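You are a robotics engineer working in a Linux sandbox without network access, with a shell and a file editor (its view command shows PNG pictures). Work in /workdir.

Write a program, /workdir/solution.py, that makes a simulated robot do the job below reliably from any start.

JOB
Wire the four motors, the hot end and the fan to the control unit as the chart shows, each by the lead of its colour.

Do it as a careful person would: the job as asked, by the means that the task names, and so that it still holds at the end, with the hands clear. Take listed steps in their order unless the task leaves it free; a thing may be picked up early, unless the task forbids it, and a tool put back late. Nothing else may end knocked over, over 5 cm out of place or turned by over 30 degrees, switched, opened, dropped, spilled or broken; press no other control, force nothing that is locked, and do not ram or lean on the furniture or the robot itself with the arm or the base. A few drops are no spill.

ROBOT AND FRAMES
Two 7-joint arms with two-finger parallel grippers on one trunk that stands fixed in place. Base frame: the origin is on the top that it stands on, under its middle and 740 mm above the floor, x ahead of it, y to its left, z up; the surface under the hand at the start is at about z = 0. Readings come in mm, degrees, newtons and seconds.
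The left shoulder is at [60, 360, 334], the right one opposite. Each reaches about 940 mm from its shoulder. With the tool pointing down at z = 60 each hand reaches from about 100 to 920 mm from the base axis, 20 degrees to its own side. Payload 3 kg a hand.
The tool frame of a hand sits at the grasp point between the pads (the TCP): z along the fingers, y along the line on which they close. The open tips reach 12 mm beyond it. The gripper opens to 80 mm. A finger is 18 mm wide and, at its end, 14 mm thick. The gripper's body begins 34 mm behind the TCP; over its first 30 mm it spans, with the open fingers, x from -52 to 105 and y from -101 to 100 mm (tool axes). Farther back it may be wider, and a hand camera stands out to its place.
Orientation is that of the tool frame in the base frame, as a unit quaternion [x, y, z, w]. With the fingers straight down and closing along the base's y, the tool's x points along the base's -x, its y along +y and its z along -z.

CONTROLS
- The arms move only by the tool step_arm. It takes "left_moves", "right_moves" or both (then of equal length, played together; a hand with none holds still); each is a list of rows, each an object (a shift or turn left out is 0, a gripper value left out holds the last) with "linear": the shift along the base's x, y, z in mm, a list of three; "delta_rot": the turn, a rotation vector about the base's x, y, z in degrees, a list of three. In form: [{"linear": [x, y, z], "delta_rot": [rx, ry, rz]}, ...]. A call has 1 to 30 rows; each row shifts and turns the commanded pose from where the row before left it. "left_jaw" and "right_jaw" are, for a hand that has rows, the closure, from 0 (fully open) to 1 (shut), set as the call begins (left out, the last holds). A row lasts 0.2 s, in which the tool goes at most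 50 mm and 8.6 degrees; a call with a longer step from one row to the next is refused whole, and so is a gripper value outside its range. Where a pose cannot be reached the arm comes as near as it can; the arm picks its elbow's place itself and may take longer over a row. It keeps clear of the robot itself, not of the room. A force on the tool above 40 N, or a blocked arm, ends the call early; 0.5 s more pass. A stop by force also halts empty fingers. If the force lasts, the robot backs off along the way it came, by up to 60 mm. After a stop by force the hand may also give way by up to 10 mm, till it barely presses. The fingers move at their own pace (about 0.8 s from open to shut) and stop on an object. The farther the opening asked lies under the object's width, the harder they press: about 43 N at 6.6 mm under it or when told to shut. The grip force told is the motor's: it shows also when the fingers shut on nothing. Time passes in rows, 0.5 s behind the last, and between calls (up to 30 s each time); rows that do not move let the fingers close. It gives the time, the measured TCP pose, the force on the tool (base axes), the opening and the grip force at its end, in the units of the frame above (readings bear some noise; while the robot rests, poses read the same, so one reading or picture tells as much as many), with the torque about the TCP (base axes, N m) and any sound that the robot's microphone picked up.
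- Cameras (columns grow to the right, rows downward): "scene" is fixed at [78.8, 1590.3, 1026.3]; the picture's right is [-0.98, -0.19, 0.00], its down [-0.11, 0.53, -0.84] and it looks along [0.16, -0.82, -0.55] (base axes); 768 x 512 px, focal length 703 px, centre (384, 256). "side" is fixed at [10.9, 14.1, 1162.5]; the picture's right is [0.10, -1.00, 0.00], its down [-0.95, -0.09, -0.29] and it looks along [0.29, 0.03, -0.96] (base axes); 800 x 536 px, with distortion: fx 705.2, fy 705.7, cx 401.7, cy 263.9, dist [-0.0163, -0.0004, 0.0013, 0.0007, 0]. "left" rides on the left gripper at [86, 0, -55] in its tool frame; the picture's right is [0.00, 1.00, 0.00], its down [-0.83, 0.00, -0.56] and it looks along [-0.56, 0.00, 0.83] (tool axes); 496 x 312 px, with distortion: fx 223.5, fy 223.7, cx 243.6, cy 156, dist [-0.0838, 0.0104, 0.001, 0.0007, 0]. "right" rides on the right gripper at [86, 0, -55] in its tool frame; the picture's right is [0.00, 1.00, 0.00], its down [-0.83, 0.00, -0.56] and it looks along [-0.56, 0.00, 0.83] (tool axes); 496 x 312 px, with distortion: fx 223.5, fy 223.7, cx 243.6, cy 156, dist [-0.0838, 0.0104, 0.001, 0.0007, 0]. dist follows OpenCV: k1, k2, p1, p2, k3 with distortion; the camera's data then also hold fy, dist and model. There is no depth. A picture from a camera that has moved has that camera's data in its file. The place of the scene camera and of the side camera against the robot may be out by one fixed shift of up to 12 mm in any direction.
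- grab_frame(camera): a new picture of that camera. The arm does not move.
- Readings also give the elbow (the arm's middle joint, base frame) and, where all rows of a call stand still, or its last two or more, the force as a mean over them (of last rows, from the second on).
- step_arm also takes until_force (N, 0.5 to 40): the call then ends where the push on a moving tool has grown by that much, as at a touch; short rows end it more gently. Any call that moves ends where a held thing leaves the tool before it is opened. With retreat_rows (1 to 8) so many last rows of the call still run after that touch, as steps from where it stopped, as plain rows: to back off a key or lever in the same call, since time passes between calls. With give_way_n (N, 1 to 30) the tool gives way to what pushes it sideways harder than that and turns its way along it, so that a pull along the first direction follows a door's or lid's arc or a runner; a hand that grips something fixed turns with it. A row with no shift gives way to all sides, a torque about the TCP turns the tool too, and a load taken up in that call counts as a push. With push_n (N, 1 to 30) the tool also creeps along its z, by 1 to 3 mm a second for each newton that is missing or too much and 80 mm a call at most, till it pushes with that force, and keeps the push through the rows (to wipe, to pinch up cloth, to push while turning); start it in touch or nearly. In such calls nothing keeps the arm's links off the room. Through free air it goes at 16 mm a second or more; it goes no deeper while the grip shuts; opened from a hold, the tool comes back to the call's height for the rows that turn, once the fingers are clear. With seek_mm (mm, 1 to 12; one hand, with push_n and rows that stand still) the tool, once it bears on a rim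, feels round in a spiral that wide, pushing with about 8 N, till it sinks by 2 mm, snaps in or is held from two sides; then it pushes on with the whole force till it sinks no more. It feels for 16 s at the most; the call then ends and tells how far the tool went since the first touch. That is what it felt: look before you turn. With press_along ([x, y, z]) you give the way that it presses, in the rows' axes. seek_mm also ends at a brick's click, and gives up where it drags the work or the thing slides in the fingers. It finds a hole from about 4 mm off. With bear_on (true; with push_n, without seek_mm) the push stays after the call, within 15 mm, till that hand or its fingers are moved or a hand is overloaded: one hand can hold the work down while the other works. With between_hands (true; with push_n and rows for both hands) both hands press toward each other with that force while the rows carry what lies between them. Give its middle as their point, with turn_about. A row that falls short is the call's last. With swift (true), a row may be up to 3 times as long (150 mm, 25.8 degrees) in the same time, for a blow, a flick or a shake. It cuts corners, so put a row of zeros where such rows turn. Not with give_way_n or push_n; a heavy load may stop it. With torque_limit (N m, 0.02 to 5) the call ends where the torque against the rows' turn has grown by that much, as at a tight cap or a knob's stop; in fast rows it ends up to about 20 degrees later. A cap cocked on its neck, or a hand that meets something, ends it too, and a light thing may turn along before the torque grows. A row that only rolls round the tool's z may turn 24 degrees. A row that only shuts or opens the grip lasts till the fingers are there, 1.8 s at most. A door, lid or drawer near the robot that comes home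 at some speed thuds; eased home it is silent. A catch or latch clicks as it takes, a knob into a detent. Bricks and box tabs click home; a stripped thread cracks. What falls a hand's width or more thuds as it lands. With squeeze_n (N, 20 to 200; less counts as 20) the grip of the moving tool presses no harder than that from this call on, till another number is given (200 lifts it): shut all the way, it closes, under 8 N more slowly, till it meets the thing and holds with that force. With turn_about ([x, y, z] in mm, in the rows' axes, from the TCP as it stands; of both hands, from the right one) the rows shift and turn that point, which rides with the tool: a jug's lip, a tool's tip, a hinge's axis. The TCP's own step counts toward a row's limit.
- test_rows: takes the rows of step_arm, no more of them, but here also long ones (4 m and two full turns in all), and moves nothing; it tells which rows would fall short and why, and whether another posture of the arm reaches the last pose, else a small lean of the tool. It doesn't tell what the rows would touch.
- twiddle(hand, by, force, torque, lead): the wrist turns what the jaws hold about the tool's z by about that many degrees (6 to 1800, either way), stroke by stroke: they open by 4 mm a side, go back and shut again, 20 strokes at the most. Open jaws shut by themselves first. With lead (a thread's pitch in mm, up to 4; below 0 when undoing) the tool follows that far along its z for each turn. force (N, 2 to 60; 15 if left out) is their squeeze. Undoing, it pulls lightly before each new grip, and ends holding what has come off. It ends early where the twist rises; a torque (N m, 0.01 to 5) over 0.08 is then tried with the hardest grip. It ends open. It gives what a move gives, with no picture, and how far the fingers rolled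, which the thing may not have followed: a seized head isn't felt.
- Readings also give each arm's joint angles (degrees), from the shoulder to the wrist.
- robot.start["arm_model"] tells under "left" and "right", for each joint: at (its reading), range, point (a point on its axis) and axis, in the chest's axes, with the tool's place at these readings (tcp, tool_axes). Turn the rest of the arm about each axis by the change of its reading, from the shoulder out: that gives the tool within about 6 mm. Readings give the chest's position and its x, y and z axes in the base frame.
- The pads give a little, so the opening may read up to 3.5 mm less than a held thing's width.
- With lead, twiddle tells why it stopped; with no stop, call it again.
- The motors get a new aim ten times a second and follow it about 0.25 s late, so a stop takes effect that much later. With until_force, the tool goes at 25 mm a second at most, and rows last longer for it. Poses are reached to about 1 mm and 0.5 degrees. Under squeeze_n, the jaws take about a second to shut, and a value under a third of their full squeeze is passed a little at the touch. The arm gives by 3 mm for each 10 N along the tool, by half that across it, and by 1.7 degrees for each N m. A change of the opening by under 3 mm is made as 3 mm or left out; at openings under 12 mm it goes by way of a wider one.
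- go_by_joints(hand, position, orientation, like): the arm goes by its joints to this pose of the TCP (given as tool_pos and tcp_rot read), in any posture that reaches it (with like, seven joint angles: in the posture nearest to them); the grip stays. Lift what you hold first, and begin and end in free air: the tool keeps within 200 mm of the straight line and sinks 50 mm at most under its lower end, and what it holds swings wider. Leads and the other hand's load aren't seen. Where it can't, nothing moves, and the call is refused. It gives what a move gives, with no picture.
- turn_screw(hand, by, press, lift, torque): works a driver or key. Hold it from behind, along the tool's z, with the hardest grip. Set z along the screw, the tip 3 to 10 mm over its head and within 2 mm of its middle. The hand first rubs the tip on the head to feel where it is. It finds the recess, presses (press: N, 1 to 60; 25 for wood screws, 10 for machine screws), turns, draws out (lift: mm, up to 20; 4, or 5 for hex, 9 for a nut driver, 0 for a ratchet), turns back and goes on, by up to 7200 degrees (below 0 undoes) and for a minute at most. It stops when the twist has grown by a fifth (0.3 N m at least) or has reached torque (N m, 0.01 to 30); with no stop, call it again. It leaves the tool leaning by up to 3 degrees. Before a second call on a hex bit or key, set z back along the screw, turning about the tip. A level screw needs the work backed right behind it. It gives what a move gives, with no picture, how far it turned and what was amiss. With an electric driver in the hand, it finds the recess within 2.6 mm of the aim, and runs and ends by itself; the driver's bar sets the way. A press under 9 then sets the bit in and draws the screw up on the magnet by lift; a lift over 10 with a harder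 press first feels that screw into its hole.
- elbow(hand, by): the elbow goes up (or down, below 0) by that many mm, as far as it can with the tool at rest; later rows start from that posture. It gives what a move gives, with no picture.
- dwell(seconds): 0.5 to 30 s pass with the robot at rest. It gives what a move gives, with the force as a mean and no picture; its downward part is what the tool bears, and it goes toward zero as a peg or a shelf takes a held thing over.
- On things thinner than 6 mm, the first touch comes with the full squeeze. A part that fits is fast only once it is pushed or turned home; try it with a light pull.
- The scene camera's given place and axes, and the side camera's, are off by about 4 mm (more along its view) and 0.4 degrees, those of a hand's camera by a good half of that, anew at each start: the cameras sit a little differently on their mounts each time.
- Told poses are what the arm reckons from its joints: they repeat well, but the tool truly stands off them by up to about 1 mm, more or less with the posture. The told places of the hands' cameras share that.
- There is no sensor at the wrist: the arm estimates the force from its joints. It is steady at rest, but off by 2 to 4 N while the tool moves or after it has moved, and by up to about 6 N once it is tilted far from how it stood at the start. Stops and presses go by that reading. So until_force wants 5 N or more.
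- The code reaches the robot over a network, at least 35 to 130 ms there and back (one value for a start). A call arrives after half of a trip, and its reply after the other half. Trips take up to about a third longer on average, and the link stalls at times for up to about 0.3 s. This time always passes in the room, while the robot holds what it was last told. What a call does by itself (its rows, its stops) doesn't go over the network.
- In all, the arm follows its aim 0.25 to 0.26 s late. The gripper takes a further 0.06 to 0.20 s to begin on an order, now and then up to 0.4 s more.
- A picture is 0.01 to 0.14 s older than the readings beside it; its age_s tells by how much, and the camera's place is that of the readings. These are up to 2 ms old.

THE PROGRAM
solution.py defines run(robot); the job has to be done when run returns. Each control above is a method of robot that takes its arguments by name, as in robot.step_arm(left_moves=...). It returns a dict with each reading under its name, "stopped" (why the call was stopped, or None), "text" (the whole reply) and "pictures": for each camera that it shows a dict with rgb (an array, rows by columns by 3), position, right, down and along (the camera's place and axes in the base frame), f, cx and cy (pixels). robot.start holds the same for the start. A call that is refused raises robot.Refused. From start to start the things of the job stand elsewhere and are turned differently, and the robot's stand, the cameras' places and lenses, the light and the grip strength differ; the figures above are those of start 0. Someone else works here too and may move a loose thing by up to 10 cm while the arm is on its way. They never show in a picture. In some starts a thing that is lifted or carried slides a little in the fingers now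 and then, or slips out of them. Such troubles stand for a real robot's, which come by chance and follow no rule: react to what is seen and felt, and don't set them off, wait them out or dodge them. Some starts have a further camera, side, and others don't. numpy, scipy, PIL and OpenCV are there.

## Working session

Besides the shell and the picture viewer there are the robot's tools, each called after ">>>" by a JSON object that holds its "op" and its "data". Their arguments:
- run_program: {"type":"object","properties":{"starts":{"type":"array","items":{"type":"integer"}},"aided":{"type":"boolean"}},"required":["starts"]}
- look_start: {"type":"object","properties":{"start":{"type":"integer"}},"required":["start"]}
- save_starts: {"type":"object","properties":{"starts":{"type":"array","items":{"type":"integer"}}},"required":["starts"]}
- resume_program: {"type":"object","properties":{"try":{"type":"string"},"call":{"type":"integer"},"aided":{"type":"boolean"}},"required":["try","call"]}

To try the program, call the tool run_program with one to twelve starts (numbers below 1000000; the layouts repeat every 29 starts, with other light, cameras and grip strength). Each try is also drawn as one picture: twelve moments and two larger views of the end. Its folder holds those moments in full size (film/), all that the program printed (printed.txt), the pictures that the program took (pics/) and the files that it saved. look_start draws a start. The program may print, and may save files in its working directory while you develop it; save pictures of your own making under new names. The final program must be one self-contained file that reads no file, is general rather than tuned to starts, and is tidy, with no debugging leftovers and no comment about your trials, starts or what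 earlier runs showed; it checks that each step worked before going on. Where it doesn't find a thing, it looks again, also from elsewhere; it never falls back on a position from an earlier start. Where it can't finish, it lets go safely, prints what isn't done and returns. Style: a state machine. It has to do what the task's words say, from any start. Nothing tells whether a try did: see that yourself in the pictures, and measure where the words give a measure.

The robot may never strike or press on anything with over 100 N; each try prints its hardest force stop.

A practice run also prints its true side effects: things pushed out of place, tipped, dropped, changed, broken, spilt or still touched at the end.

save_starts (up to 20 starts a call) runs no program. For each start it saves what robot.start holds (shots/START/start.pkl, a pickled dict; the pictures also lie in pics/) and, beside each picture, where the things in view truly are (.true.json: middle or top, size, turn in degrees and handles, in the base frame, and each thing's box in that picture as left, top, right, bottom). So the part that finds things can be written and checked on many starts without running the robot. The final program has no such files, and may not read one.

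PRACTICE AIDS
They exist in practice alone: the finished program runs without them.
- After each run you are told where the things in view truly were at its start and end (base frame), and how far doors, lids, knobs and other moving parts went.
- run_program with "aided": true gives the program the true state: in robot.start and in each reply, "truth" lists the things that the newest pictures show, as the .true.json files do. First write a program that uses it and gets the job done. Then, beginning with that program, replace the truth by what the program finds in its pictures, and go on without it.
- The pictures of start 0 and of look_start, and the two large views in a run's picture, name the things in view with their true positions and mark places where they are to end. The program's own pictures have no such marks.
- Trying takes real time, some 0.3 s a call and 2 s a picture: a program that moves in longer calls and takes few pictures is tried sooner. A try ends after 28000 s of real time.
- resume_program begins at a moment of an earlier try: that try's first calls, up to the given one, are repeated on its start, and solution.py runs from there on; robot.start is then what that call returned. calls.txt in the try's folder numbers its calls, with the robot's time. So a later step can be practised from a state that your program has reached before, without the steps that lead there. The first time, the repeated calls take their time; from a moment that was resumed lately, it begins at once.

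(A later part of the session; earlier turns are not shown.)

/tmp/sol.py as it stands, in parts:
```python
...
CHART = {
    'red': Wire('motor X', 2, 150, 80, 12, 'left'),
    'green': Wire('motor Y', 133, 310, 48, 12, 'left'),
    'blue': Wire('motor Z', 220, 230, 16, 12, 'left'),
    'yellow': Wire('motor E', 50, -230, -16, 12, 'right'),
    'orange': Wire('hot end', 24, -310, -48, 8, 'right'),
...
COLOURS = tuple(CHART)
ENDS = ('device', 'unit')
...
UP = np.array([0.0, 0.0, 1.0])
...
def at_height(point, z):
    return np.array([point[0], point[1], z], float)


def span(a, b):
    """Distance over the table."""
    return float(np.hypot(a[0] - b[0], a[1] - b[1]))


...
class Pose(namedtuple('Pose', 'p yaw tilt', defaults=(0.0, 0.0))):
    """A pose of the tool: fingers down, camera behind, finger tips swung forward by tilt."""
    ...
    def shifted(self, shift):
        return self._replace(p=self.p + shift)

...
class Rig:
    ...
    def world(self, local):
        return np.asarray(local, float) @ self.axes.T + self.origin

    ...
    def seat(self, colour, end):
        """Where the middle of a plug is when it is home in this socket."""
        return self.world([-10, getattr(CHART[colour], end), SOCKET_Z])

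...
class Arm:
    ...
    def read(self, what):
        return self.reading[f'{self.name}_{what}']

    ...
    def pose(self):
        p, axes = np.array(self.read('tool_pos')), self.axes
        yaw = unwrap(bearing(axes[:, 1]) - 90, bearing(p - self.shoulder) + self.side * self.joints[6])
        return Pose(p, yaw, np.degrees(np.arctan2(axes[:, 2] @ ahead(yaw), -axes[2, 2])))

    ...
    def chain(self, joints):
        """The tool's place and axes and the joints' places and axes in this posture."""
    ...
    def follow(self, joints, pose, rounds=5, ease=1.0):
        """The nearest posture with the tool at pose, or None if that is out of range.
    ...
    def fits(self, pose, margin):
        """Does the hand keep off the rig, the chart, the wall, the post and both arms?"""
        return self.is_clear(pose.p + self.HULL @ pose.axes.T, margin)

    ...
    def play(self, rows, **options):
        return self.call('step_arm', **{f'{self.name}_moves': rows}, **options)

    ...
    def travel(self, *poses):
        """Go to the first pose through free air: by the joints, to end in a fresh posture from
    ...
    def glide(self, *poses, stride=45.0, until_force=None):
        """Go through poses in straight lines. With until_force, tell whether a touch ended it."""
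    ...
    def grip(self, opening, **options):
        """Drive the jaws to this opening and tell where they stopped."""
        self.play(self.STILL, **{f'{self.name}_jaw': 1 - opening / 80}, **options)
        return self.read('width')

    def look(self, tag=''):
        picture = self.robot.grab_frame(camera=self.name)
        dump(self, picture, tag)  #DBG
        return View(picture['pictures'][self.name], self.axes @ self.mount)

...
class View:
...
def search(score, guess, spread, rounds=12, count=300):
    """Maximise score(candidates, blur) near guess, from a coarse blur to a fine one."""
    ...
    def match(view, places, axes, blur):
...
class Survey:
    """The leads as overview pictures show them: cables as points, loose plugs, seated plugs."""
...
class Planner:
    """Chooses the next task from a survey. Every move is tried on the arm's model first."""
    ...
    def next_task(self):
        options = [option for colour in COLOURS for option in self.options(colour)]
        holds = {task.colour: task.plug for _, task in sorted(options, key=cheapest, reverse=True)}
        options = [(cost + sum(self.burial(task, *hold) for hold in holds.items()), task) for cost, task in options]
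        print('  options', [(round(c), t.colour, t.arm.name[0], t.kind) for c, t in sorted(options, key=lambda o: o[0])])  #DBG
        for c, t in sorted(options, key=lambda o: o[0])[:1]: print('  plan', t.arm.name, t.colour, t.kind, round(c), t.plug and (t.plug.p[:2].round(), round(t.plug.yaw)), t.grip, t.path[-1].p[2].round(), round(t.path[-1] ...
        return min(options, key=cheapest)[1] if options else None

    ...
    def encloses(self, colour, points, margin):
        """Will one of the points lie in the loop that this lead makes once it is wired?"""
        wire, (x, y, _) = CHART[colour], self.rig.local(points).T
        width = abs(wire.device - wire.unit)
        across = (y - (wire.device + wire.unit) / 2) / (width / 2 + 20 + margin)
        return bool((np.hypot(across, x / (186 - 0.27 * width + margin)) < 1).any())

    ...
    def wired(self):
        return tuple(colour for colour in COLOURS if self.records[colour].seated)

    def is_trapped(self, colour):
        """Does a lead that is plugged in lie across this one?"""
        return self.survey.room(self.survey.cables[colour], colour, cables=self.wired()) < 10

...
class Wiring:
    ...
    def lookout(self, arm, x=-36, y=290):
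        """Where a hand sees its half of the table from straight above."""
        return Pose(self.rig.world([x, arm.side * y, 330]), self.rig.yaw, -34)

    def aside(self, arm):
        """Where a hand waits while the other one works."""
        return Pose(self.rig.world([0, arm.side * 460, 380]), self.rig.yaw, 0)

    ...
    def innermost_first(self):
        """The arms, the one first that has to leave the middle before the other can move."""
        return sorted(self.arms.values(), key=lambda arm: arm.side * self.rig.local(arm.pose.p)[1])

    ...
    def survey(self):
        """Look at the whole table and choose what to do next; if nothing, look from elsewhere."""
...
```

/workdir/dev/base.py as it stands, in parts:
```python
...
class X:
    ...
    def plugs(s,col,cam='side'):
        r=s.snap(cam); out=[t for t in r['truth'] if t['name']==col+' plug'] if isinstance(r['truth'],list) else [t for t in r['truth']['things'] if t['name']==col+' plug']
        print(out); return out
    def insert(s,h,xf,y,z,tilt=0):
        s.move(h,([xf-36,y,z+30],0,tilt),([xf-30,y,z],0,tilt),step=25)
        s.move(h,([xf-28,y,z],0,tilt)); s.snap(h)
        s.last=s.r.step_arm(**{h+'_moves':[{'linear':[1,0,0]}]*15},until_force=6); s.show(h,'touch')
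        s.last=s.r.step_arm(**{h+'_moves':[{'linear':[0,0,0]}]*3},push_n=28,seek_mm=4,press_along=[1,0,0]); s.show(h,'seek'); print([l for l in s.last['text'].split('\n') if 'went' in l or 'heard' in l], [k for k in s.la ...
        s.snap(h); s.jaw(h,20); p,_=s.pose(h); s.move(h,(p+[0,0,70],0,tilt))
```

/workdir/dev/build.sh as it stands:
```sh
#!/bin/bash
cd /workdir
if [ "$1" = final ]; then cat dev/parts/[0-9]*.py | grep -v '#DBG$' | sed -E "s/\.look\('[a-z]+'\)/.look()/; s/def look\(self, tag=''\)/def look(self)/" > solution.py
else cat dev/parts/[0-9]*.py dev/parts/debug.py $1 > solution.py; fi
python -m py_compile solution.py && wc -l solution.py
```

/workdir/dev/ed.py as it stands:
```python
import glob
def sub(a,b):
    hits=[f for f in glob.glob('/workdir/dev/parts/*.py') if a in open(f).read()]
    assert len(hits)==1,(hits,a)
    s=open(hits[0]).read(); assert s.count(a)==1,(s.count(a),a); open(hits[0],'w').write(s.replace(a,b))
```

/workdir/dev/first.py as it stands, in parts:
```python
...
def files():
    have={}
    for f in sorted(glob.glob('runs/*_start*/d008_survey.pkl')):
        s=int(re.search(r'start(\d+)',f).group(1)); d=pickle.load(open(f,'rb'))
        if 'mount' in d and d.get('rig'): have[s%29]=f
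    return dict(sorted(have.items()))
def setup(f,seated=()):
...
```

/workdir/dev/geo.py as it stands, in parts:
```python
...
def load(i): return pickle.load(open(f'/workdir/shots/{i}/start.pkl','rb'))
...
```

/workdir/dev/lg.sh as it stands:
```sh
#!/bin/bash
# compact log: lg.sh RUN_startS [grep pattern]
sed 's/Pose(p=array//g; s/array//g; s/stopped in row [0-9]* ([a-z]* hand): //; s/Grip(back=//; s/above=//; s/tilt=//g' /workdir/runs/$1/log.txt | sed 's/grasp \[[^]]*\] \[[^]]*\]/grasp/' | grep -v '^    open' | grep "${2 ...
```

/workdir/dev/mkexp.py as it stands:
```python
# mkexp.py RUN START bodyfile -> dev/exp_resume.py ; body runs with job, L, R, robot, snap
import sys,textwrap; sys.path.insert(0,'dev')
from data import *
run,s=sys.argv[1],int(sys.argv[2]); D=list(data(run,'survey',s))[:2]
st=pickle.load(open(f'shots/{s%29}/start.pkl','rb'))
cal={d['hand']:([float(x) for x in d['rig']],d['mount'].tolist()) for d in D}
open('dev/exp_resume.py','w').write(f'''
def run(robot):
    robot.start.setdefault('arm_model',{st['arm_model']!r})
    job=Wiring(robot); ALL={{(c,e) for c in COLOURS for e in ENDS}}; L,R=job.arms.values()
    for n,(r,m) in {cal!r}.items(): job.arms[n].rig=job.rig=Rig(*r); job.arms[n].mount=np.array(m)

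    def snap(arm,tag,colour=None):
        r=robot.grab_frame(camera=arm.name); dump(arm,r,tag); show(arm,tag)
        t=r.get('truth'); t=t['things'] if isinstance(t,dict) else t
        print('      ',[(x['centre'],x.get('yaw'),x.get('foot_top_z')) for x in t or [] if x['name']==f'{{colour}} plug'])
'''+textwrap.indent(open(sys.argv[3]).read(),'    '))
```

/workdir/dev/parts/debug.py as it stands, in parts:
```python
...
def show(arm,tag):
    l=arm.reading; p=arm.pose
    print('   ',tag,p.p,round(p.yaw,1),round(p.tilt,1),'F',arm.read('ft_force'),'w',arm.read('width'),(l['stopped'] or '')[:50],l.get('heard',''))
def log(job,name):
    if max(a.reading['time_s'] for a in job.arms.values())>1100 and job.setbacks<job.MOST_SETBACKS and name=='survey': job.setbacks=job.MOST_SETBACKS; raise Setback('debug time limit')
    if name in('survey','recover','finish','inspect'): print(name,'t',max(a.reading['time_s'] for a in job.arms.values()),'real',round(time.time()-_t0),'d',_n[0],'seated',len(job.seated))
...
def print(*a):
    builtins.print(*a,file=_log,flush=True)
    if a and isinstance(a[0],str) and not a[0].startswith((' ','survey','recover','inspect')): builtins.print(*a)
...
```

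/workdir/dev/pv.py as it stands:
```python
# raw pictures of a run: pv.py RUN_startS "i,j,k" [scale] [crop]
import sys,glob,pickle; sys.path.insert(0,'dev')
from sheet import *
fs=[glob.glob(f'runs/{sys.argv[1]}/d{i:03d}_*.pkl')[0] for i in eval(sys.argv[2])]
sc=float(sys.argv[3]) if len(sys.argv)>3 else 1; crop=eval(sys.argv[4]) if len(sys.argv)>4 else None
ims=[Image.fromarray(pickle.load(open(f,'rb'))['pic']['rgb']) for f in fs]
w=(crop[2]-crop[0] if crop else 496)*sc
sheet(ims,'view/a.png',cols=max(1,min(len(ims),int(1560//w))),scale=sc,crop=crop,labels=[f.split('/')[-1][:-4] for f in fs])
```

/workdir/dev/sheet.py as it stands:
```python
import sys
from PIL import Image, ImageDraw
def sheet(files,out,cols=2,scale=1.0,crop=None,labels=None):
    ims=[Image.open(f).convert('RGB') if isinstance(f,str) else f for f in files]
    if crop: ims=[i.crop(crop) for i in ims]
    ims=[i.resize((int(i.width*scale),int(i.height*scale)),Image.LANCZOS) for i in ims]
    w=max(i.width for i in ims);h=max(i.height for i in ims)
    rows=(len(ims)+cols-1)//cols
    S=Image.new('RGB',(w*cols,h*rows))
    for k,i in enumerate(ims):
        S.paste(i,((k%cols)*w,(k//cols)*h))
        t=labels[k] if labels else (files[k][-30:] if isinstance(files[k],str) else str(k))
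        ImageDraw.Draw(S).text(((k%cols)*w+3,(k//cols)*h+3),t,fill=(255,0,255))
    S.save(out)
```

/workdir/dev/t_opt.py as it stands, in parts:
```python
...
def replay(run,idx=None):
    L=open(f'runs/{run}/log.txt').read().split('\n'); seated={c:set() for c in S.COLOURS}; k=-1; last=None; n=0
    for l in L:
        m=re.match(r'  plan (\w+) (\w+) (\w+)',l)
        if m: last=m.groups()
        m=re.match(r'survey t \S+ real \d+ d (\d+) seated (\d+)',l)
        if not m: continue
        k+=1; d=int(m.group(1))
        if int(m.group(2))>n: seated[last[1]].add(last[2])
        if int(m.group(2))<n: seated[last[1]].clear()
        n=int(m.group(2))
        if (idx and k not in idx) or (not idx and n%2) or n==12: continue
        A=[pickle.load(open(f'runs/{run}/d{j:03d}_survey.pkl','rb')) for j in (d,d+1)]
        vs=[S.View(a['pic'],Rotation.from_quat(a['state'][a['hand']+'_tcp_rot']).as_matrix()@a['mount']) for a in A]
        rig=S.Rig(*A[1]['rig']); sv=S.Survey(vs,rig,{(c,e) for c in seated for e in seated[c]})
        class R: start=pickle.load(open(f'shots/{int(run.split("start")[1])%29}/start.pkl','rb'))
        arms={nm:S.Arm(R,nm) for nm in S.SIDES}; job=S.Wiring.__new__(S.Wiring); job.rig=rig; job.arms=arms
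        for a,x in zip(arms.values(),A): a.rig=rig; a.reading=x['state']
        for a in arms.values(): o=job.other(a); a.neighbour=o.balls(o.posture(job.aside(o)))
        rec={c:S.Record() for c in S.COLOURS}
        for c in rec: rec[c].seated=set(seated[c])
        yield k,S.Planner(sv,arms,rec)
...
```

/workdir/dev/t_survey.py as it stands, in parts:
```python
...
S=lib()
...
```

View /workdir/view/a.png

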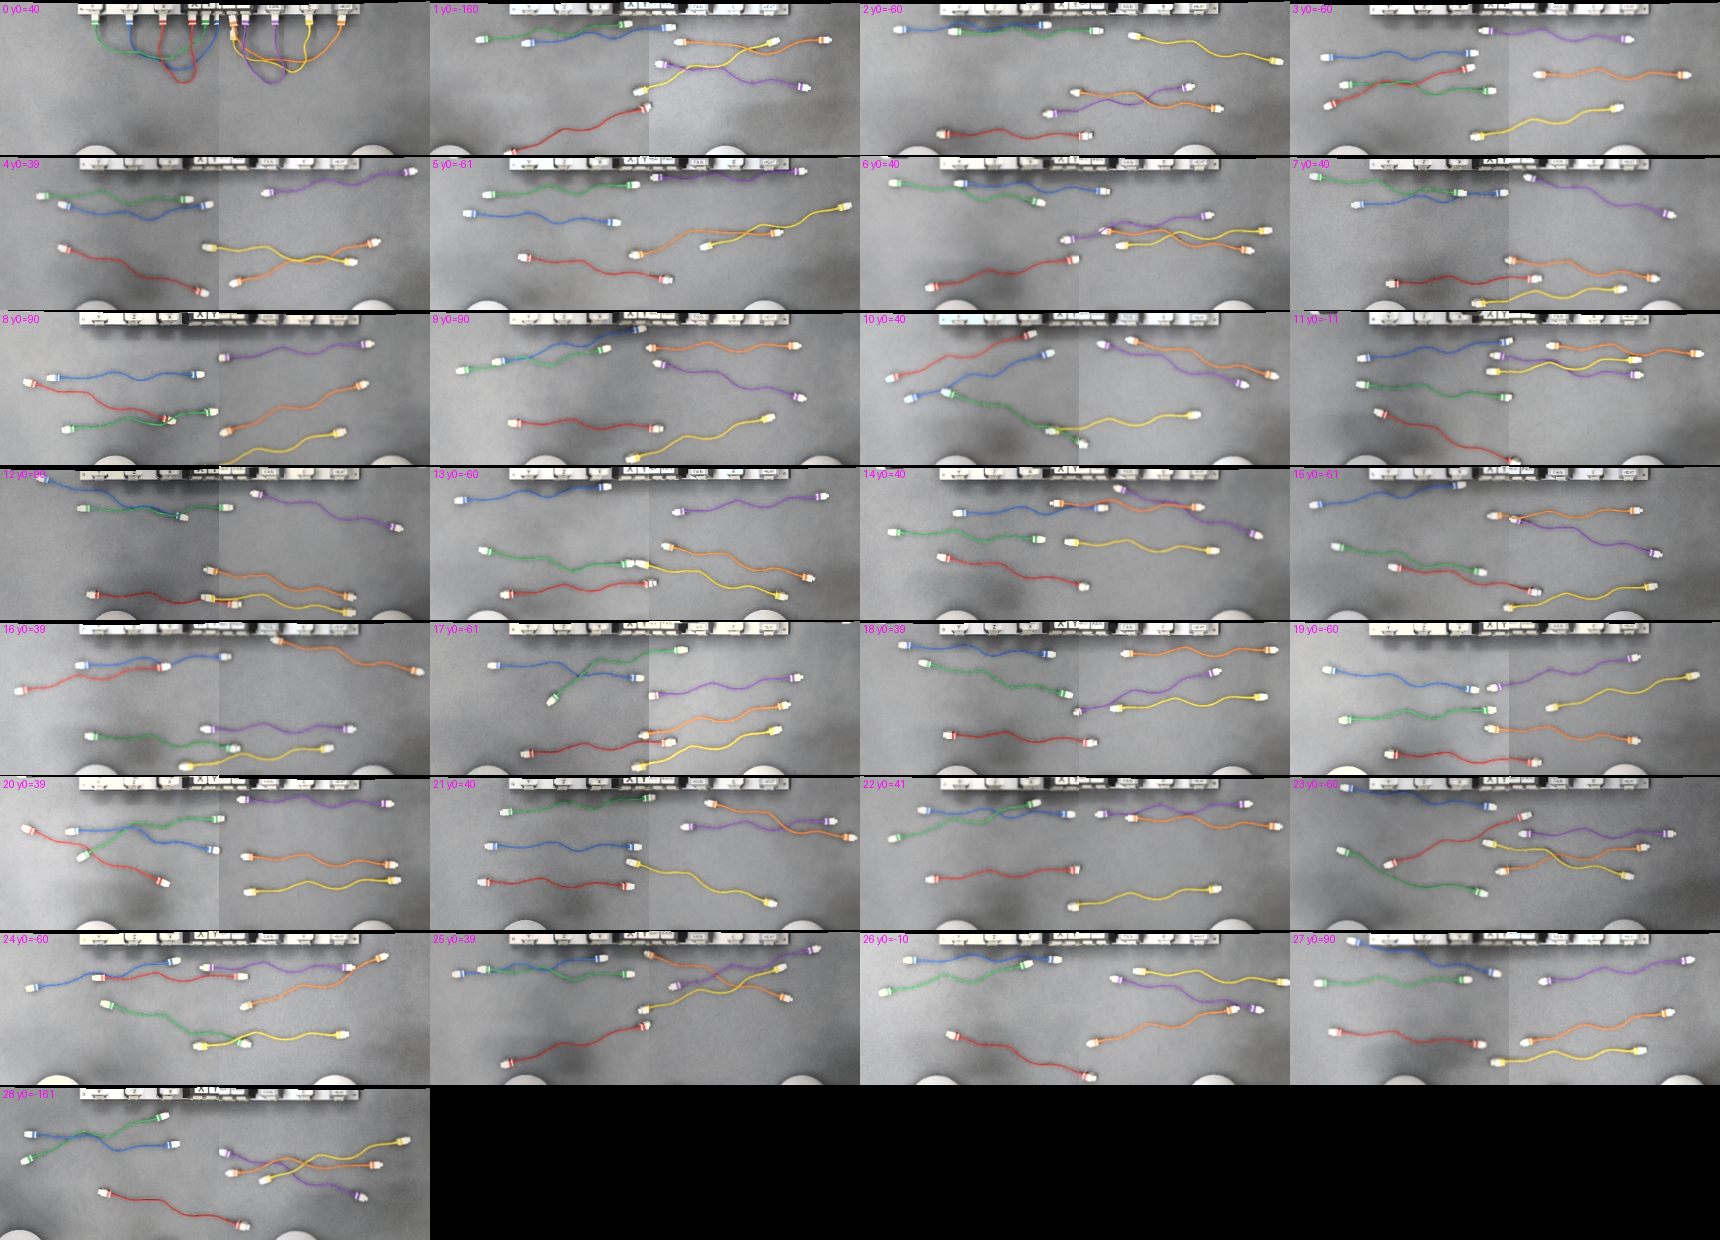

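```bash
cd /workdir; grep -n "" runs/072_start9/calls.txt | tail -32 | cut -c1-120 | head -14
cat > /tmp/body.py <<'E'
for c in COLOURS:
    if c!='blue': job.records[c].seated|=set(ENDS)
for arm in job.innermost_first(): arm.travel(job.lookout(arm))
sv=Survey([a.look('survey') for a in job.arms.values()],job.rig,job.seated)
print('plugs',[(p.p,p.yaw,p.match) for p in sv.plugs['blue']])
plug=max(sv.plugs['blue'],key=lambda p:p.p[1])
R.travel(job.aside(R)); L.grip(0)
def drag(p,shift,yaw,tilt,force):
    low=Pose(at_height(p,19),yaw,tilt)
    print('fits',L.fits(low,2))
    L.travel(low.shifted(110*UP),low); snap(L,'x','blue'); L.glide(low.shifted(12*UP))
    L.glide(low.shifted(-2*UP),stride=1.5,until_force=force); snap(L,'x','blue')
    a=L.pose
    for k in range(1,4):
        L.glide(a.shifted(np.array(shift)*k/3),stride=6,until_force=20); snap(L,'x','blue')
    L.glide(L.pose.shifted(60*UP)); snap(L,'x','blue')
drag(plug.p,[-80,40,0],-30,0,7)
L.travel(job.lookout(L))
sv=Survey([a.look('survey') for a in job.arms.values()],job.rig,job.seated)
print('plugs',[(p.p,p.yaw,p.match) for p in sv.plugs['blue']])
E
python dev/mkexp.py 072 9 /tmp/body.py && dev/build.sh dev/exp_resume.py
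```

```text
285:285 506.4 s step_arm
286:286 510.2 s step_arm
287:287 516.6 s step_arm
288:288 517.7 s step_arm
289:289 519.1 s step_arm
290:290 521.1 s go_by_joints
291:291 522.5 s step_arm
292:292 522.6 s grab_frame
293:293 523.8 s step_arm
294:294 527.6 s step_arm
295:295 529.4 s step_arm
296:296 530.8 s step_arm
297:297 533.3 s go_by_joints
298:298 535.0 s go_by_joints
1683 solution.py
```

>>> {"op": "resume_program", "data": {"try": "072_start9", "call": 298, "aided": true}}

```text
start 9: the program ran to its end; ended at 557 s after 22 calls; force stops 0; side effects: none; picture: runs/073_start9/film.png
truly, at the start (base frame, mm): red lead middle [212.0, 254.0, 3.0]; red plug middle [204.0, 71.0, 6.0], turned 178.0 degrees; red plug middle [219.0, 437.0, 6.0], turned -2.0 degrees; green lead middle [378.0, 390.0, 4.0]; green plug middle [407.0, 211.0, 6.0], turned -166.0 degrees; green plug middle [355.0, 570.0, 6.0], turned 9.0 degrees; blue lead middle [417.0, 299.0, 3.0]; blue plug middle [459.0, 121.0, 6.0], turned -167.0 degrees; blue plug middle [377.0, 477.0, 9.0], turned 10.0 degrees; yellow lead middle [179.0, -42.0, 3.0]; yellow plug middle [231.0, -217.0, 6.0], turned -163.0 degrees; yellow plug middle [127.0, 134.0, 6.0], turned 17.0 degrees; orange lead middle [414.0, -102.0, 3.0]; orange plug middle [418.0, -285.0, 6.0], turned -179.0 degrees; orange plug middle [411.0, 81.0, 6.0], turned 1.0 degrees; purple lead middle [328.0, -121.0, 3.0]
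truly, at the end (base frame, mm): red lead middle [359.0, 202.0, 19.0]; red plug middle [454.0, 240.0, 36.0], turned -90.0 degrees; red plug middle [454.0, 170.0, 37.0], turned -90.0 degrees; green lead middle [388.0, 271.0, 20.0]; green plug middle [454.0, 138.0, 37.0], turned -90.0 degrees; green plug middle [454.0, 400.0, 36.0], turned -89.0 degrees; blue lead middle [410.0, 294.0, 3.0]; blue plug middle [455.0, 125.0, 6.0], turned -147.0 degrees; blue plug middle [452.0, 462.0, 6.0], turned -33.0 degrees; yellow lead middle [373.0, -32.0, 21.0]; yellow plug middle [454.0, 75.0, 36.0], turned -92.0 degrees; yellow plug middle [454.0, -140.0, 36.0], turned -91.0 degrees; orange lead middle [385.0, -87.0, 26.0]; orange plug middle [454.0, -220.0, 36.0], turned -91.0 degrees; orange plug middle [454.0, 42.0, 37.0], turned -90.0 degrees; purple lead middle [362.0, -15.0, 18.0]
plugs [(array([451.5, 124. ,   5.5]), -60.0, 0.46153321862220764), (array([456.4, 459. ,   5.5]), 50.0, 0.3451946973800659)]
fits True
plugs [(array([451.5, 459.4,   5.5]), 60.0, 0.33262014389038086)]
```

```bash
cd /workdir; cat runs/073_start9/log.txt | cut -c1-200; python dev/pv.py 073_start9 "2,3,4,5,6,7" 1
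```

```text
plugs [(array([451.5, 124. ,   5.5]), -60.0, 0.46153321862220764), (array([456.4, 459. ,   5.5]), 50.0, 0.3451946973800659)]
fits True
    x [456.5 459.1 129. ] -29.9 0.0 F [0.5, -0.1, 0.2] w 0.0  
       [([455.0, 125.0, 6.0], -147.0, [0.0, 11.0]), ([458.0, 459.0, 6.0], -34.0, [0.0, 11.0])]
    x [456.5 458.5  23.3] -29.9 -0.1 F [-0.1, 0.3, 0.5] w 0.0 stopped in row 7 (left hand): the force on the too 
       [([455.0, 125.0, 6.0], -147.0, [0.0, 11.0]), ([458.0, 459.0, 5.0], -34.0, [0.0, 11.0])]
    x [430.2 472.3  23.7] -30.2 0.1 F [0.6, 0.3, -0.6] w 0.0  
       [([455.0, 125.0, 6.0], -147.0, [0.0, 11.0]), ([452.0, 462.0, 6.0], -33.0, [0.0, 11.0])]
    x [403.1 485.   23.2] -29.7 0.0 F [-0.4, -0.7, 1.2] w 0.0  
       [([455.0, 125.0, 6.0], -147.0, [0.0, 11.0]), ([452.0, 462.0, 6.0], -33.0, [0.0, 11.0])]
    x [376.4 498.4  22.4] -30.3 0.0 F [0.3, 0.7, 1.9] w 0.0  
       [([455.0, 125.0, 6.0], -147.0, [0.0, 11.0]), ([452.0, 462.0, 6.0], -33.0, [0.0, 11.0])]
    x [375.6 498.4  82.2] -30.3 -0.1 F [1.1, 0.2, -0.4] w 0.0  
       [([455.0, 125.0, 6.0], -147.0, [0.0, 11.0]), ([452.0, 462.0, 6.0], -33.0, [0.0, 11.0])]
plugs [(array([451.5, 459.4,   5.5]), 60.0, 0.33262014389038086)]
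```

View /workdir/view/a.png

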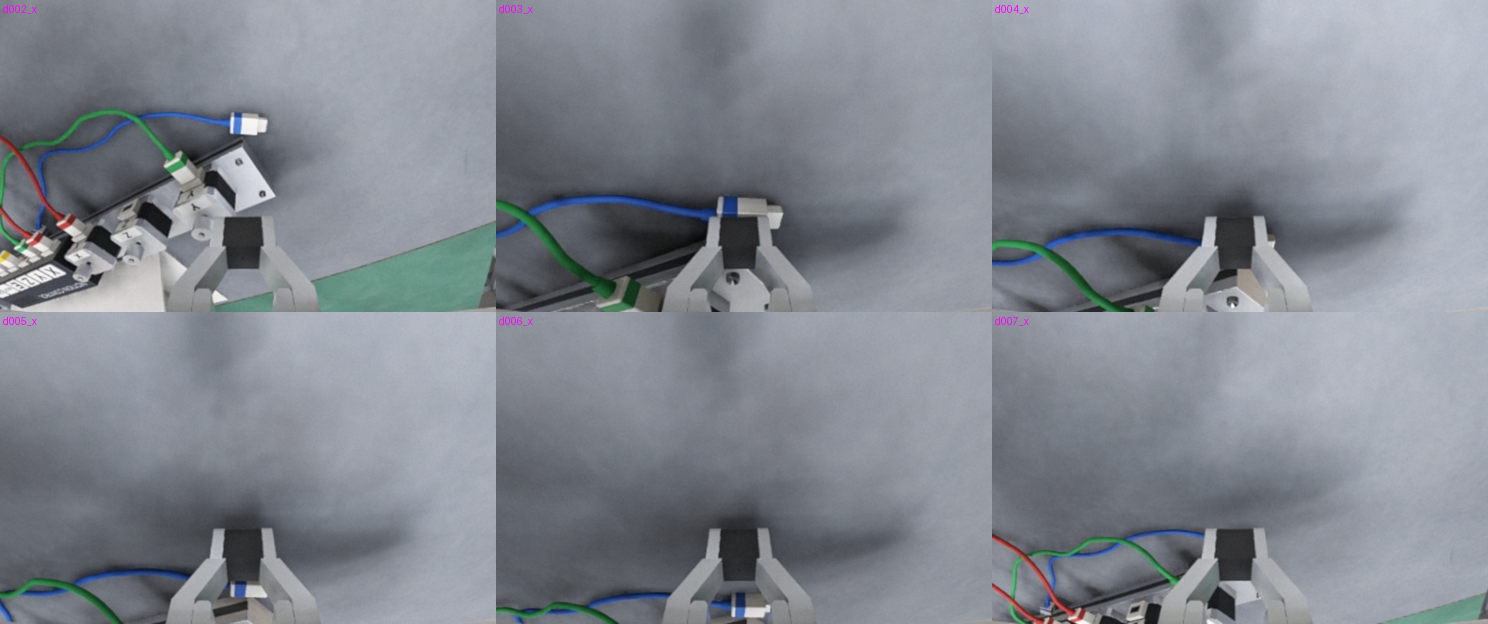

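```bash
cd /workdir; cat > /tmp/body.py <<'E'
for c in COLOURS:
    if c!='blue': job.records[c].seated|=set(ENDS)
def find():
    L.travel(job.lookout(L))
    sv=Survey([a.look('survey') for a in job.arms.values()],job.rig,job.seated)
    print('plugs',[(p.p,p.yaw,p.match) for p in sv.plugs['blue']])
    return max(sv.plugs['blue'],key=lambda p:p.p[1])
plug=find(); L.grip(0)
def drag(p,shift,yaw,tilt,depth):
    low=Pose(at_height(p,19),yaw,tilt)
    print('fits',L.fits(low,2))
    L.travel(low.shifted(110*UP),low); L.glide(low.shifted(12*UP))
    L.glide(low.shifted(-2*UP),stride=1.5,until_force=7); show(L,'touch')
    L.glide(L.pose.shifted(-depth*UP)); snap(L,'x','blue')
    a=L.pose
    for k in range(1,3):
        L.play([{'linear':(np.array(shift)/12).tolist()}]*6); snap(L,'x','blue')
    L.glide(L.pose.shifted(60*UP)); snap(L,'x','blue')
drag(plug.p,[-50,30,0],-30,0,2)
plug=find()
drag(plug.p,[-50,0,0],0,15,3)
plug=find()
low=Pose(at_height(plug.p,26),0,0); L.travel(low.shifted(110*UP),low); L.glide(low)
L.play(L.STILL*3,push_n=8); snap(L,'x','blue')
L.play([{'linear':[4,0,0]}]*12,push_n=8); snap(L,'x','blue')
L.glide(L.pose.shifted(60*UP)); snap(L,'x','blue')
E
python dev/mkexp.py 072 9 /tmp/body.py && dev/build.sh dev/exp_resume.py
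```

```text
1689 solution.py
```

>>> {"op": "resume_program", "data": {"try": "072_start9", "call": 298, "aided": true}}

```text
start 9: the program ran to its end; ended at 582 s after 40 calls; force stops 1, the hardest at 52 N; side effects: none; picture: runs/074_start9/film.png
truly, at the start (base frame, mm): red lead middle [212.0, 254.0, 3.0]; red plug middle [204.0, 71.0, 6.0], turned 178.0 degrees; red plug middle [219.0, 437.0, 6.0], turned -2.0 degrees; green lead middle [378.0, 390.0, 4.0]; green plug middle [407.0, 211.0, 6.0], turned -166.0 degrees; green plug middle [355.0, 570.0, 6.0], turned 9.0 degrees; blue lead middle [417.0, 299.0, 3.0]; blue plug middle [459.0, 121.0, 6.0], turned -167.0 degrees; blue plug middle [377.0, 477.0, 9.0], turned 10.0 degrees; yellow lead middle [179.0, -42.0, 3.0]; yellow plug middle [231.0, -217.0, 6.0], turned -163.0 degrees; yellow plug middle [127.0, 134.0, 6.0], turned 17.0 degrees; orange lead middle [414.0, -102.0, 3.0]; orange plug middle [418.0, -285.0, 6.0], turned -179.0 degrees; orange plug middle [411.0, 81.0, 6.0], turned 1.0 degrees; purple lead middle [328.0, -121.0, 3.0]
truly, at the end (base frame, mm): red lead middle [359.0, 202.0, 19.0]; red plug middle [454.0, 240.0, 36.0], turned -90.0 degrees; red plug middle [454.0, 170.0, 37.0], turned -90.0 degrees; green lead middle [388.0, 271.0, 20.0]; green plug middle [454.0, 138.0, 37.0], turned -90.0 degrees; green plug middle [454.0, 400.0, 36.0], turned -89.0 degrees; blue lead middle [399.0, 302.0, 3.0]; blue plug middle [452.0, 128.0, 6.0], turned -158.0 degrees; blue plug middle [394.0, 480.0, 6.0], turned -14.0 degrees; yellow lead middle [373.0, -32.0, 21.0]; yellow plug middle [454.0, 75.0, 36.0], turned -92.0 degrees; yellow plug middle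 [454.0, -140.0, 36.0], turned -91.0 degrees; orange lead middle [385.0, -87.0, 26.0]; orange plug middle [454.0, -220.0, 36.0], turned -91.0 degrees; orange plug middle [454.0, 42.0, 37.0], turned -90.0 degrees; purple lead middle [362.0, -15.0, 18.0]
plugs [(array([453.5, 123.7,   5.5]), -60.0, 0.4562987685203552), (array([456.4, 458.9,   5.5]), 50.0, 0.3434530794620514)]
fits True
plugs [(array([450.5, 127.4,   5.5]), -70.0, 0.40996041893959045), (array([429.5, 476. ,   5.5]), 60.0, 0.29750803112983704)]
fits True
plugs [(array([450.5, 127.4,   5.5]), -70.0, 0.41230860352516174), (array([391.4, 478.9,   5.5]), 80.0, 0.23715412616729736)]
```

```bash
cd /workdir; cat runs/074_start9/log.txt | cut -c1-200
```

```text
plugs [(array([453.5, 123.7,   5.5]), -60.0, 0.4562987685203552), (array([456.4, 458.9,   5.5]), 50.0, 0.3434530794620514)]
fits True
    touch [457.2 459.1  23.5] -30.3 0.2 F [0.6, 0.8, 0.4] w 0.0 stopped in row 8 (left hand): the force on the too 
    x [457.1 458.7  23.4] -30.4 -0.1 F [1.2, 0.7, 4.9] w 0.0  
       [([455.0, 125.0, 6.0], -147.0, [0.0, 11.0]), ([458.0, 459.0, 5.0], -34.0, [0.0, 11.0])]
    x [432.8 473.4  23.2] -30.3 0.2 F [1.6, -2.3, 5.8] w 0.0  
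       [([454.0, 125.0, 6.0], -152.0, [0.0, 11.0]), ([440.0, 470.0, 5.0], -30.0, [0.0, 11.0])]
    x [406.  488.9  20.8] -30.3 -0.0 F [0.6, 0.8, -0.8] w 0.0  
       [([451.0, 128.0, 6.0], -157.0, [0.0, 11.0]), ([428.0, 478.0, 9.0], -26.0, [0.0, 18.0])]
    x [406.5 488.8  81.1] -30.3 0.1 F [0.7, 1.9, 0.7] w 0.0  
       [([452.0, 128.0, 6.0], -158.0, [0.0, 11.0]), ([431.0, 477.0, 6.0], -26.0, [0.0, 11.0])]
plugs [(array([450.5, 127.4,   5.5]), -70.0, 0.40996041893959045), (array([429.5, 476. ,   5.5]), 60.0, 0.29750803112983704)]
fits True
    touch [429.9 475.8  25. ] 0.1 14.9 F [0.7, 2.2, 0.3] w 0.0 stopped in row 7 (left hand): the force on the too 
    x [430.  475.8  24.9] -0.3 14.9 F [-0.7, 1.1, 8.6] w 0.0  
       [([452.0, 128.0, 6.0], -158.0, [0.0, 11.0]), ([431.0, 477.0, 5.0], -26.0, [0.0, 11.0])]
    x [406.1 476.7  25.4] -0.5 15.3 F [5.2, 1.4, 6.5] w 0.0  
       [([452.0, 128.0, 6.0], -158.0, [0.0, 11.0]), ([408.0, 478.0, 6.0], -26.0, [0.0, 12.0])]
    x [381.2 475.8  24. ] -0.5 15.4 F [5.6, 0.1, 7.7] w 0.0  
       [([452.0, 128.0, 6.0], -158.0, [0.0, 11.0]), ([391.0, 480.0, 8.0], -18.0, [-1.0, 17.0])]
    x [379.2 476.1  82.6] -0.4 14.9 F [2.1, 0.8, 0.6] w 0.0  
       [([452.0, 128.0, 6.0], -158.0, [0.0, 11.0]), ([392.0, 480.0, 6.0], -14.0, [0.0, 11.0])]
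plugs [(array([450.5, 127.4,   5.5]), -70.0, 0.41230860352516174), (array([391.4, 478.9,   5.5]), 80.0, 0.23715412616729736)]
    x [391.5 478.8  23.2] -0.1 0.1 F [-1.7, 0.5, 8.9] w 0.0  
       [([452.0, 128.0, 6.0], -158.0, [0.0, 11.0]), ([392.0, 480.0, 5.0], -14.0, [0.0, 11.0])]
    x [394.6 478.5  23.5] 0.0 0.1 F [1.4, 0.8, 0.2] w 0.0 stopped in row 3 (left hand): the force on the too 
       [([452.0, 128.0, 6.0], -158.0, [0.0, 11.0]), ([394.0, 480.0, 5.0], -14.0, [0.0, 11.0])]
    x [393.9 478.4  82.9] -0.0 0.1 F [0.2, 0.2, 0.0] w 0.0  
       [([452.0, 128.0, 6.0], -158.0, [0.0, 11.0]), ([394.0, 480.0, 6.0], -14.0, [0.0, 11.0])]
```

```bash
cd /workdir; cat > dev/t_under.py <<'E'
# for every take: distance of the lead from wired seats, and what happened
import sys,re,glob; sys.path.insert(0,'dev')
from first import *
from multiprocessing import Pool
def one(f):
    out=[]; txt=open(f).read(); wired=[]; last=None; n=0
    for blk in re.split(r'\n(?=survey t)',txt)[1:]:
        m=re.match(r'survey t \S+ real \d+ d (\d+) seated (\d+)',blk); d,k=int(m.group(1)),int(m.group(2))
        if k>n and last and last not in wired: wired.append(last)
        n=k; p=re.search(r'  plan (\w+) (\w+) (\w+)',blk)
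        if not p: continue
        last=p.group(2)
        if p.group(3) not in('pick','pinch') or not wired or last in wired: continue
        job,sv=setup(f.replace('log.txt',f'd{d:03d}_survey.pkl'),wired); c=sv.cables[last]
        if not len(c): continue
        D=min(np.linalg.norm((c-job.rig.seat(w,e))[:,:2],axis=1).min() for w in wired for e in S.ENDS)
        pl=S.Planner(sv,job.arms,job.records)
        if pl.is_trapped(last): out.append((round(D),f.split('/')[1],last,p.group(3),blk.count('    hang '),blk.count('turned'),[s[:50] for s in re.findall(r'Setback: (.*)',blk)]))
    return out
fs=[f for r in sys.argv[1].split(',') for f in sorted(glob.glob(f'runs/{r}_start*/log.txt'))]
with Pool(4) as P:
    for o in sorted(sum(P.map(one,fs),[])): print(*o)
E
nproc; time python dev/t_under.py 068,070,071,072 2>&1 | tail -60
```

```text
2
0 072_start121 purple pinch 0 0 ['the purple lead is caught, or has slipped']
0 072_start5 purple pinch 0 0 ['the purple lead is caught, or has slipped']
2 072_start5 purple pick 0 0 ['the purple plug does not show clearly']
2 072_start5 purple pick 2 2 []
6 071_start634 orange pick 1 0 []
6 072_start634 orange pick 1 0 []
10 071_start634 blue pick 1 0 []
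11 072_start23 blue pinch 2 8 ['the hanging blue plug could not be caught']
15 072_start634 blue pick 0 0 ['the fingers came down on something at the blue plu']
17 072_start121 purple pinch 2 14 []
18 072_start5 purple pinch 2 10 ['the hanging purple plug could not be caught']
22 071_start339 purple pinch 3 2 ['the purple plug has slipped in the fingers']
22 072_start634 blue pick 1 1 []
26 072_start9 orange pinch 2 0 []
38 072_start634 purple pick 1 0 []
45 071_start634 purple pick 0 0 ['the purple lead is caught, or has slipped']
49 072_start2 green pick 1 0 []
50 071_start634 purple pick 1 0 []
60 072_start5 orange pick 1 0 []
67 071_start572 purple pick 1 0 []
78 071_start511 green pick 1 0 []
81 071_start511 purple pick 1 0 []
82 072_start604 red pick 1 0 []
92 072_start23 purple pick 0 0 ['the hand does not fit at the purple lead']
92 072_start23 purple pick 1 0 []
97 070_start511 yellow pick 0 0 ['the yellow plug does not show clearly']
98 070_start511 yellow pick 0 0 ['the fingers came down on something at the yellow p']
98 070_start511 yellow pick 0 0 ['the fingers came down on something at the yellow p']
98 070_start511 yellow pick 0 0 ['the yellow plug does not show clearly']
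98 070_start511 yellow pick 0 0 ['the yellow plug is no longer where it lay']
99 070_start511 orange pick 0 0 ['the orange plug is no longer where it lay']
99 070_start511 yellow pick 0 0 ['the yellow plug is no longer where it lay']
100 070_start511 orange pick 0 0 ['the fingers came down on something at the orange p']
110 072_start2 blue pick 1 0 []
117 070_start511 orange pick 0 0 ['the orange plug does not show clearly']
117 070_start511 purple pick 0 0 ['the fingers came down on something at the purple p']
117 070_start511 purple pick 0 0 ['the fingers came down on something at the purple p']
117 070_start511 purple pick 0 0 ['the fingers came down on something at the purple p']
117 070_start511 purple pick 0 0 ['the fingers came down on something at the purple p']
118 070_start511 purple pick 0 0 ['the fingers came down on something at the purple p']
118 072_start23 yellow pinch 2 5 []
123 072_start604 orange pick 1 0 ['the right arm refused a move: it found no way ther']
125 070_start511 yellow pick 0 0 ['the fingers came down on something at the yellow p']
125 070_start511 yellow pick 0 0 ['the yellow plug does not show clearly']
126 070_start511 orange pick 0 0 ['the orange plug is no longer where it lay']
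126 070_start511 yellow pick 0 0 ['the fingers came down on something at the yellow p']
126 070_start511 yellow pick 0 0 ['the yellow plug is no longer where it lay']
132 070_start511 orange pick 0 0 ['the orange plug does not show clearly']
132 070_start511 orange pick 0 0 ['the orange plug is no longer where it lay']
132 070_start511 yellow pick 0 0 ['the yellow plug does not show clearly']
137 072_start695 orange pinch 3 0 ['the right arm did not arrive: stopped in row 2 (le']
138 070_start511 blue pinch 0 0 ['the jaws stopped at 0.0 mm, so they do not have th']
140 070_start511 blue pick 3 8 ['the hanging blue plug could not be caught']
140 072_start604 purple pick 1 0 []
166 070_start511 orange pick 0 0 ['the orange plug does not show clearly']
176 070_start511 red pick 3 7 ['the hanging red plug could not be caught']
184 070_start511 blue pick 0 0 ['the hand does not fit at the blue lead']
190 071_start634 red pinch 2 4 []
198 072_start5 yellow pick 1 0 []
real	1m6.961s
user	1m30.495s
sys	0m26.019s
```

```bash
cd /workdir; cat > /tmp/e.py <<'E'
import sys; sys.path.insert(0,'/workdir/dev')
from ed import sub
sub('''        """A cost for wiring a lead that will lie over another one, or round the place to take
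        that one by. A lead that is drawn out from under a wired one may catch on it."""
        if task.kind == 'sweep' or colour == task.colour:
            return 0
        return (160 * self.encloses(task.colour, self.survey.cables[colour], 0)
                + 100 * bool(hold and self.encloses(task.colour, hold.p, 25)))
''','''        """A cost for wiring a lead that will lie over another one, or round the place to take
        that one by. A lead that is drawn out from under a wired one may catch, most of all on a plug."""
        if task.kind == 'sweep' or colour == task.colour:
            return 0
        cable = self.survey.cables[colour]
        nearest = min(span(self.rig.seat(task.colour, end), point) for end in ENDS for point in cable)
        return (np.interp(nearest, [25, 80], [700, 130]) * self.encloses(task.colour, cable, 0)
                + 100 * bool(hold and self.encloses(task.colour, hold.p, 25)))
''')
E
python /tmp/e.py; cat > dev/t_order.py <<'E'
# the planner's order on every layout, if nothing is disturbed
import sys,io,contextlib; sys.path.insert(0,'dev')
from first import *
from multiprocessing import Pool
def loop(rig,c):
    w=S.CHART[c]; width=abs(w.device-w.unit); a=np.linspace(0,np.pi,120)
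    return rig.world(np.c_[-10-(176-0.27*width)*np.sin(a)**0.7,(w.device+w.unit)/2+width/2*np.cos(a),0*a+5])
def one(item):
    s,f=item; job,sv=setup(f); out=[]; wired=[]
    for k in range(6):
        sv.obstacles={}
        with contextlib.redirect_stdout(io.StringIO()): t=S.Planner(sv,job.arms,job.records).next_task()
        if t is None: out.append('NONE'); break
        c=sv.cables[t.colour]
        D=min([np.linalg.norm((c-job.rig.seat(w,e))[:,:2],axis=1).min() for w in wired for e in S.ENDS]+[999])
        out.append(f'{t.colour}'+('' if t.kind=='pick' else f':{t.kind}')+(f'[{D:.0f}]' if D<80 else ''))
        if t.kind not in('pick','pinch'):
            out[-1]+='!'
        wired.append(t.colour); job.records[t.colour].seated|=set(S.ENDS); sv.plugs[t.colour]=[]; sv.cables[t.colour]=loop(job.rig,t.colour)
    return f'{s}: '+' '.join(out)
F=files(); F[0]=sorted(g for g in glob.glob('runs/*_start0/d008_survey.pkl') if pickle.load(open(g,'rb')).get('rig'))[0]
if len(sys.argv)>1: F={s:F[s] for s in eval(f'[{sys.argv[1]}]')}
with Pool(2) as P: print('\n'.join(P.map(one,F.items())))
E
time python dev/t_order.py 2>&1 | tail -40
```

```text
0: red blue:pinch[57] green purple:pinch orange:pinch[14] yellow
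1: blue:sweep! green:pinch[30] red orange yellow[48] purple
2: green:sweep! blue[0] yellow orange purple red:sweep!
3: purple:sweep! yellow:pinch blue green red orange:sweep!
4: purple:pinch yellow orange green blue[68] red:pinch
5: green blue red purple:pinch[40] orange yellow
6: blue:sweep! green[52] red orange purple yellow
7: purple:pinch orange yellow green blue[41] red:pinch
8: blue red green purple:pinch[78] orange yellow:pinch
9: red:sweep! purple:sweep! blue:sweep[19]! orange:sweep[0]! green:sweep[0]! NONE
10: red blue:pinch[53] green orange:pinch purple:pinch[38] yellow
11: blue:pinch green red:pinch orange:pinch purple:sweep[58]! yellow:pinch[64]
12: green:sweep! blue[9] purple:pinch orange yellow:pinch red:sweep!
13: blue purple green yellow red orange:pinch
14: orange:sweep! blue:sweep[52]! green red[51] purple:pinch[58] yellow
15: orange:sweep! blue red green purple:pinch yellow:pinch
16: blue:sweep! red[69] orange:pinch purple yellow green:pinch
17: green purple blue[63] orange red yellow
18: orange:pinch yellow purple blue green[78] red
19: purple blue yellow green orange red
20: green:sweep! blue red purple:pinch yellow orange
21: green orange blue:pinch red purple:pinch yellow
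22: purple:pinch orange:pinch[50] yellow:pinch blue[62] green[44] red
23: orange purple blue:pinch red[52] green yellow
24: purple:sweep! red:sweep[67]! blue[28] orange green yellow
25: green purple orange[34] yellow[43] blue[33] red
26: yellow:pinch purple:sweep! orange blue green[51] red:pinch
27: purple:pinch orange yellow blue:pinch[75] green[75] red:sweep!
28: green:sweep! orange yellow blue:pinch[78] red purple:pinch
real	1m23.716s
user	2m12.765s
sys	0m7.797s
```

```bash
cd /workdir; dev/lg.sh 072_start695 . 230 | grep -B9 -A6 "Setback" | grep -v options; echo; dev/lg.sh 072_start604 . 230 | grep -B7 -A6 "Setback" | grep -v options; echo; dev/lg.sh 072_start634 . 200 | grep -B4 -A3 "Setback" | grep -v options; dev/lg.sh 072_start5 seated\ [a-z] 100 | head -3; grep -n "go_by\|refus" runs/072_start604/calls.txt | grep -i refus
```

```text
  near [0.  0.6 0.9] [ 21. -10.  -1.] 0.59
    caught [377.  177.  367.1] -73.7 -89.8 F [-0.3, 0.6, 2.0] w 15.0  
  held right [  6.3  -0.1 -10.9] [ 0.1 -0.1 -0.1] [  0.7 -10.3] 0.65 15.0
  held left [  3.3  -1.1 -10.8] [-0.1  0.2 -0.4] [ 1.6 -4.3] 0.72 15.0
  carried [-13.   2.  -4. 160.   1.  18. -18.] [ 44.  41.  17.  96. -16.  45.  68.]
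  held right [  6.3  -0.2 -10.8] [ 0. -0.  0.] [ -0.4 -10.8] 0.64 15.0
    push [-8.6 -0.3 -0.3] [ 437.  -470.8   45.6] -0.4 12.1 F [-1.8, 0.9, 1.8] w 15.0 the arm was blocked  
    seek [-8.5 -0.3 -0.3] None [ 437.1 -470.8   45.6] -0.4 12.1 F [-0.8, -0.7, 0.7] w 15.0 the arm was blocked 
  held right [  6.2  -0.2 -11.2] [-0.2 -0.  -0.3] [ -0.1 -11.4] 0.62 15.0
Setback: the right arm did not arrive: the arm was blocked (arm near the other arm); the commanded pose is now the measured one
    hang [ 25. -25.  -4.  87.  -1. 118. 111.] [370.1 251.3 700.9] 90.1 -0.3 F [1.3, -0.7, 0.3] w 15.0  
  sight [ 8.5  1.  -7.7] [-5. -1.  3.] 0.62
  near [-0.   0.5  0.2] [-1. -3.  1.] 0.57
    caught [379.9 171.  370.2] -83.8 -83.3 F [-0.5, -1.7, 1.8] w 15.0  
  held right [  4.   -0.5 -14.2] [-2.2 -0.5 -3.5] [ -1.7 -15.4] 0.62 15.0
  held left [  3.4  -0.8 -10.9] [ 0.1  0.3 -0.2] [ 0.7 -4.4] 0.74 15.0

  plan right orange pick 57 (([ 437., -481.]), -70) 8, 10.3, 15, opening=26) 700 -90
  plug [ 437.4 -479.2    5.2] [-70.   0.   0.] 0.71
    grasp [ 434.8 -471.1   15.7] -70.4 15.1 F [0.0, -0.9, 0.6] w 15.1  
    hang [ 131.   37. -148.   86.   23.  124.   82.] [ 369.6 -251.   700.6] -90.0 0.0 F [0.3, -0.1, 0.3] w 15.1  
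  sight [-8.2  8.8 -1.5] [29.  0.  2.] 0.73
  travel fallback right ([ 369.9, -251.6,  700.7]), yaw=-90.32416455547354, -0.000917024085437946) ([ 401.5, -230. ,  702.2]), yaw=60.98880333405583, 0.0)
Setback: the right arm refused a move: it found no way there; nothing moved
recover t 481.5 real 747 d 60 seated 8
survey t 485.4 real 753 d 60 seated 8
  plan right orange pick 70 (([241., 179.]), 90) 9, 10.3, 9, opening=26) 700 -90
  plug [241.3 180.6   5.3] [87.  0. -1.] 0.63
    grasp [240.3 171.1  15.5] 86.8 9.0 F [0.7, -0.2, 1.9] w 15.1  

survey t 109.2 real 156 d 19 seated 2
  plan right blue pick 330 (([299.,  83.]), -160) 2, 11.5, 0, opening=26) 700 -90
  plug [301.   82.3   4.9] [-164.    1.   -0.] 0.67
Setback: the fingers came down on something at the blue plug
recover t 127.6 real 172 d 23 seated 2
survey t 130.8 real 174 d 23 seated 2
  seated blue device [ 0.   0.  -1.5] 0.56
  seated blue unit [-1.  -0.  -1.5] 0.63
  seated green device [-1.  -0.5 -0.5] 0.54
```

```bash
cd /workdir; grep -l "was blocked\|near the other" runs/0[67]*/log.txt; grep "carried" runs/07[12]*/log.txt | wc -l; grep -h "carried" runs/072_start695/log.txt; python - <<'E'
import sys; sys.path.insert(0,'dev')
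from first import *
job,sv=setup('runs/072_start695/d008_survey.pkl')
L,R=job.arms.values()
jr=R.follow(np.array([-13.,2,-4,160,1,18,-18]),S.Pose(np.array([437,-470.8,45.6]),0,12),20); jl=np.array([44.,41,17,96,-16,45,68])
for a,j in((R,jr),(L,jl)):
    t,ax,pv,h=a.chain(j); print(a.name,j.round(),t.round(),'\n',pv.round())
E
```

```text
runs/070_start511/log.txt
runs/070_start572/log.txt
runs/072_start695/log.txt
74
  carried [ 28.  12.   9. 143.  -5.  25.  42.] [ 26.   4.   1. 156.   1.  20.  26.]
  carried [ 28.   7.   1. 152.  -1.  21.  30.] [ 29.   9.   7. 148.  -2.  22.  37.]
  carried [ 42.  18.   3. 134.  -2.  28.  47.] [ 49.   1. -33. 161.   2.  18.  14.]
  carried [ -4.   0.  -0. 162.  -1.  18.  -4.] [ 41.  31.  14. 113. -11.  37.  62.]
  carried [-13.   2.  -4. 160.   1.  18. -18.] [ 44.  41.  17.  96. -16.  45.  68.]
  carried [-12.   1.  -5. 160.   0.  19. -17.] [52. 39.  8. 96. -7. 45. 63.]
  carried [  8.   0.   0. 162.   0.  17.   8.] [ 40.  22.  10. 128.  -8.  31.  55.]
right [-34.  18.  17. 161.   9. -10. -27.] [ 437. -471.   46.] 
 [[  60. -360.  334.]
 [  60. -360.  334.]
 [ 140. -413.  635.]
 [ 215. -435.  611.]
 [ 317. -432.  232.]
 [ 317. -432.  232.]
 [ 416. -471.  144.]]
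left [ 44.  41.  17.  96. -16.  45.  68.] [ 412. -222.  101.] 
 [[  60.  360.  334.]
 [  60.  360.  334.]
 [ 209.  216.  573.]
 [ 235.  157.  521.]
 [ 378. -140.  307.]
 [ 378. -140.  307.]
 [ 412. -222.  201.]]
```

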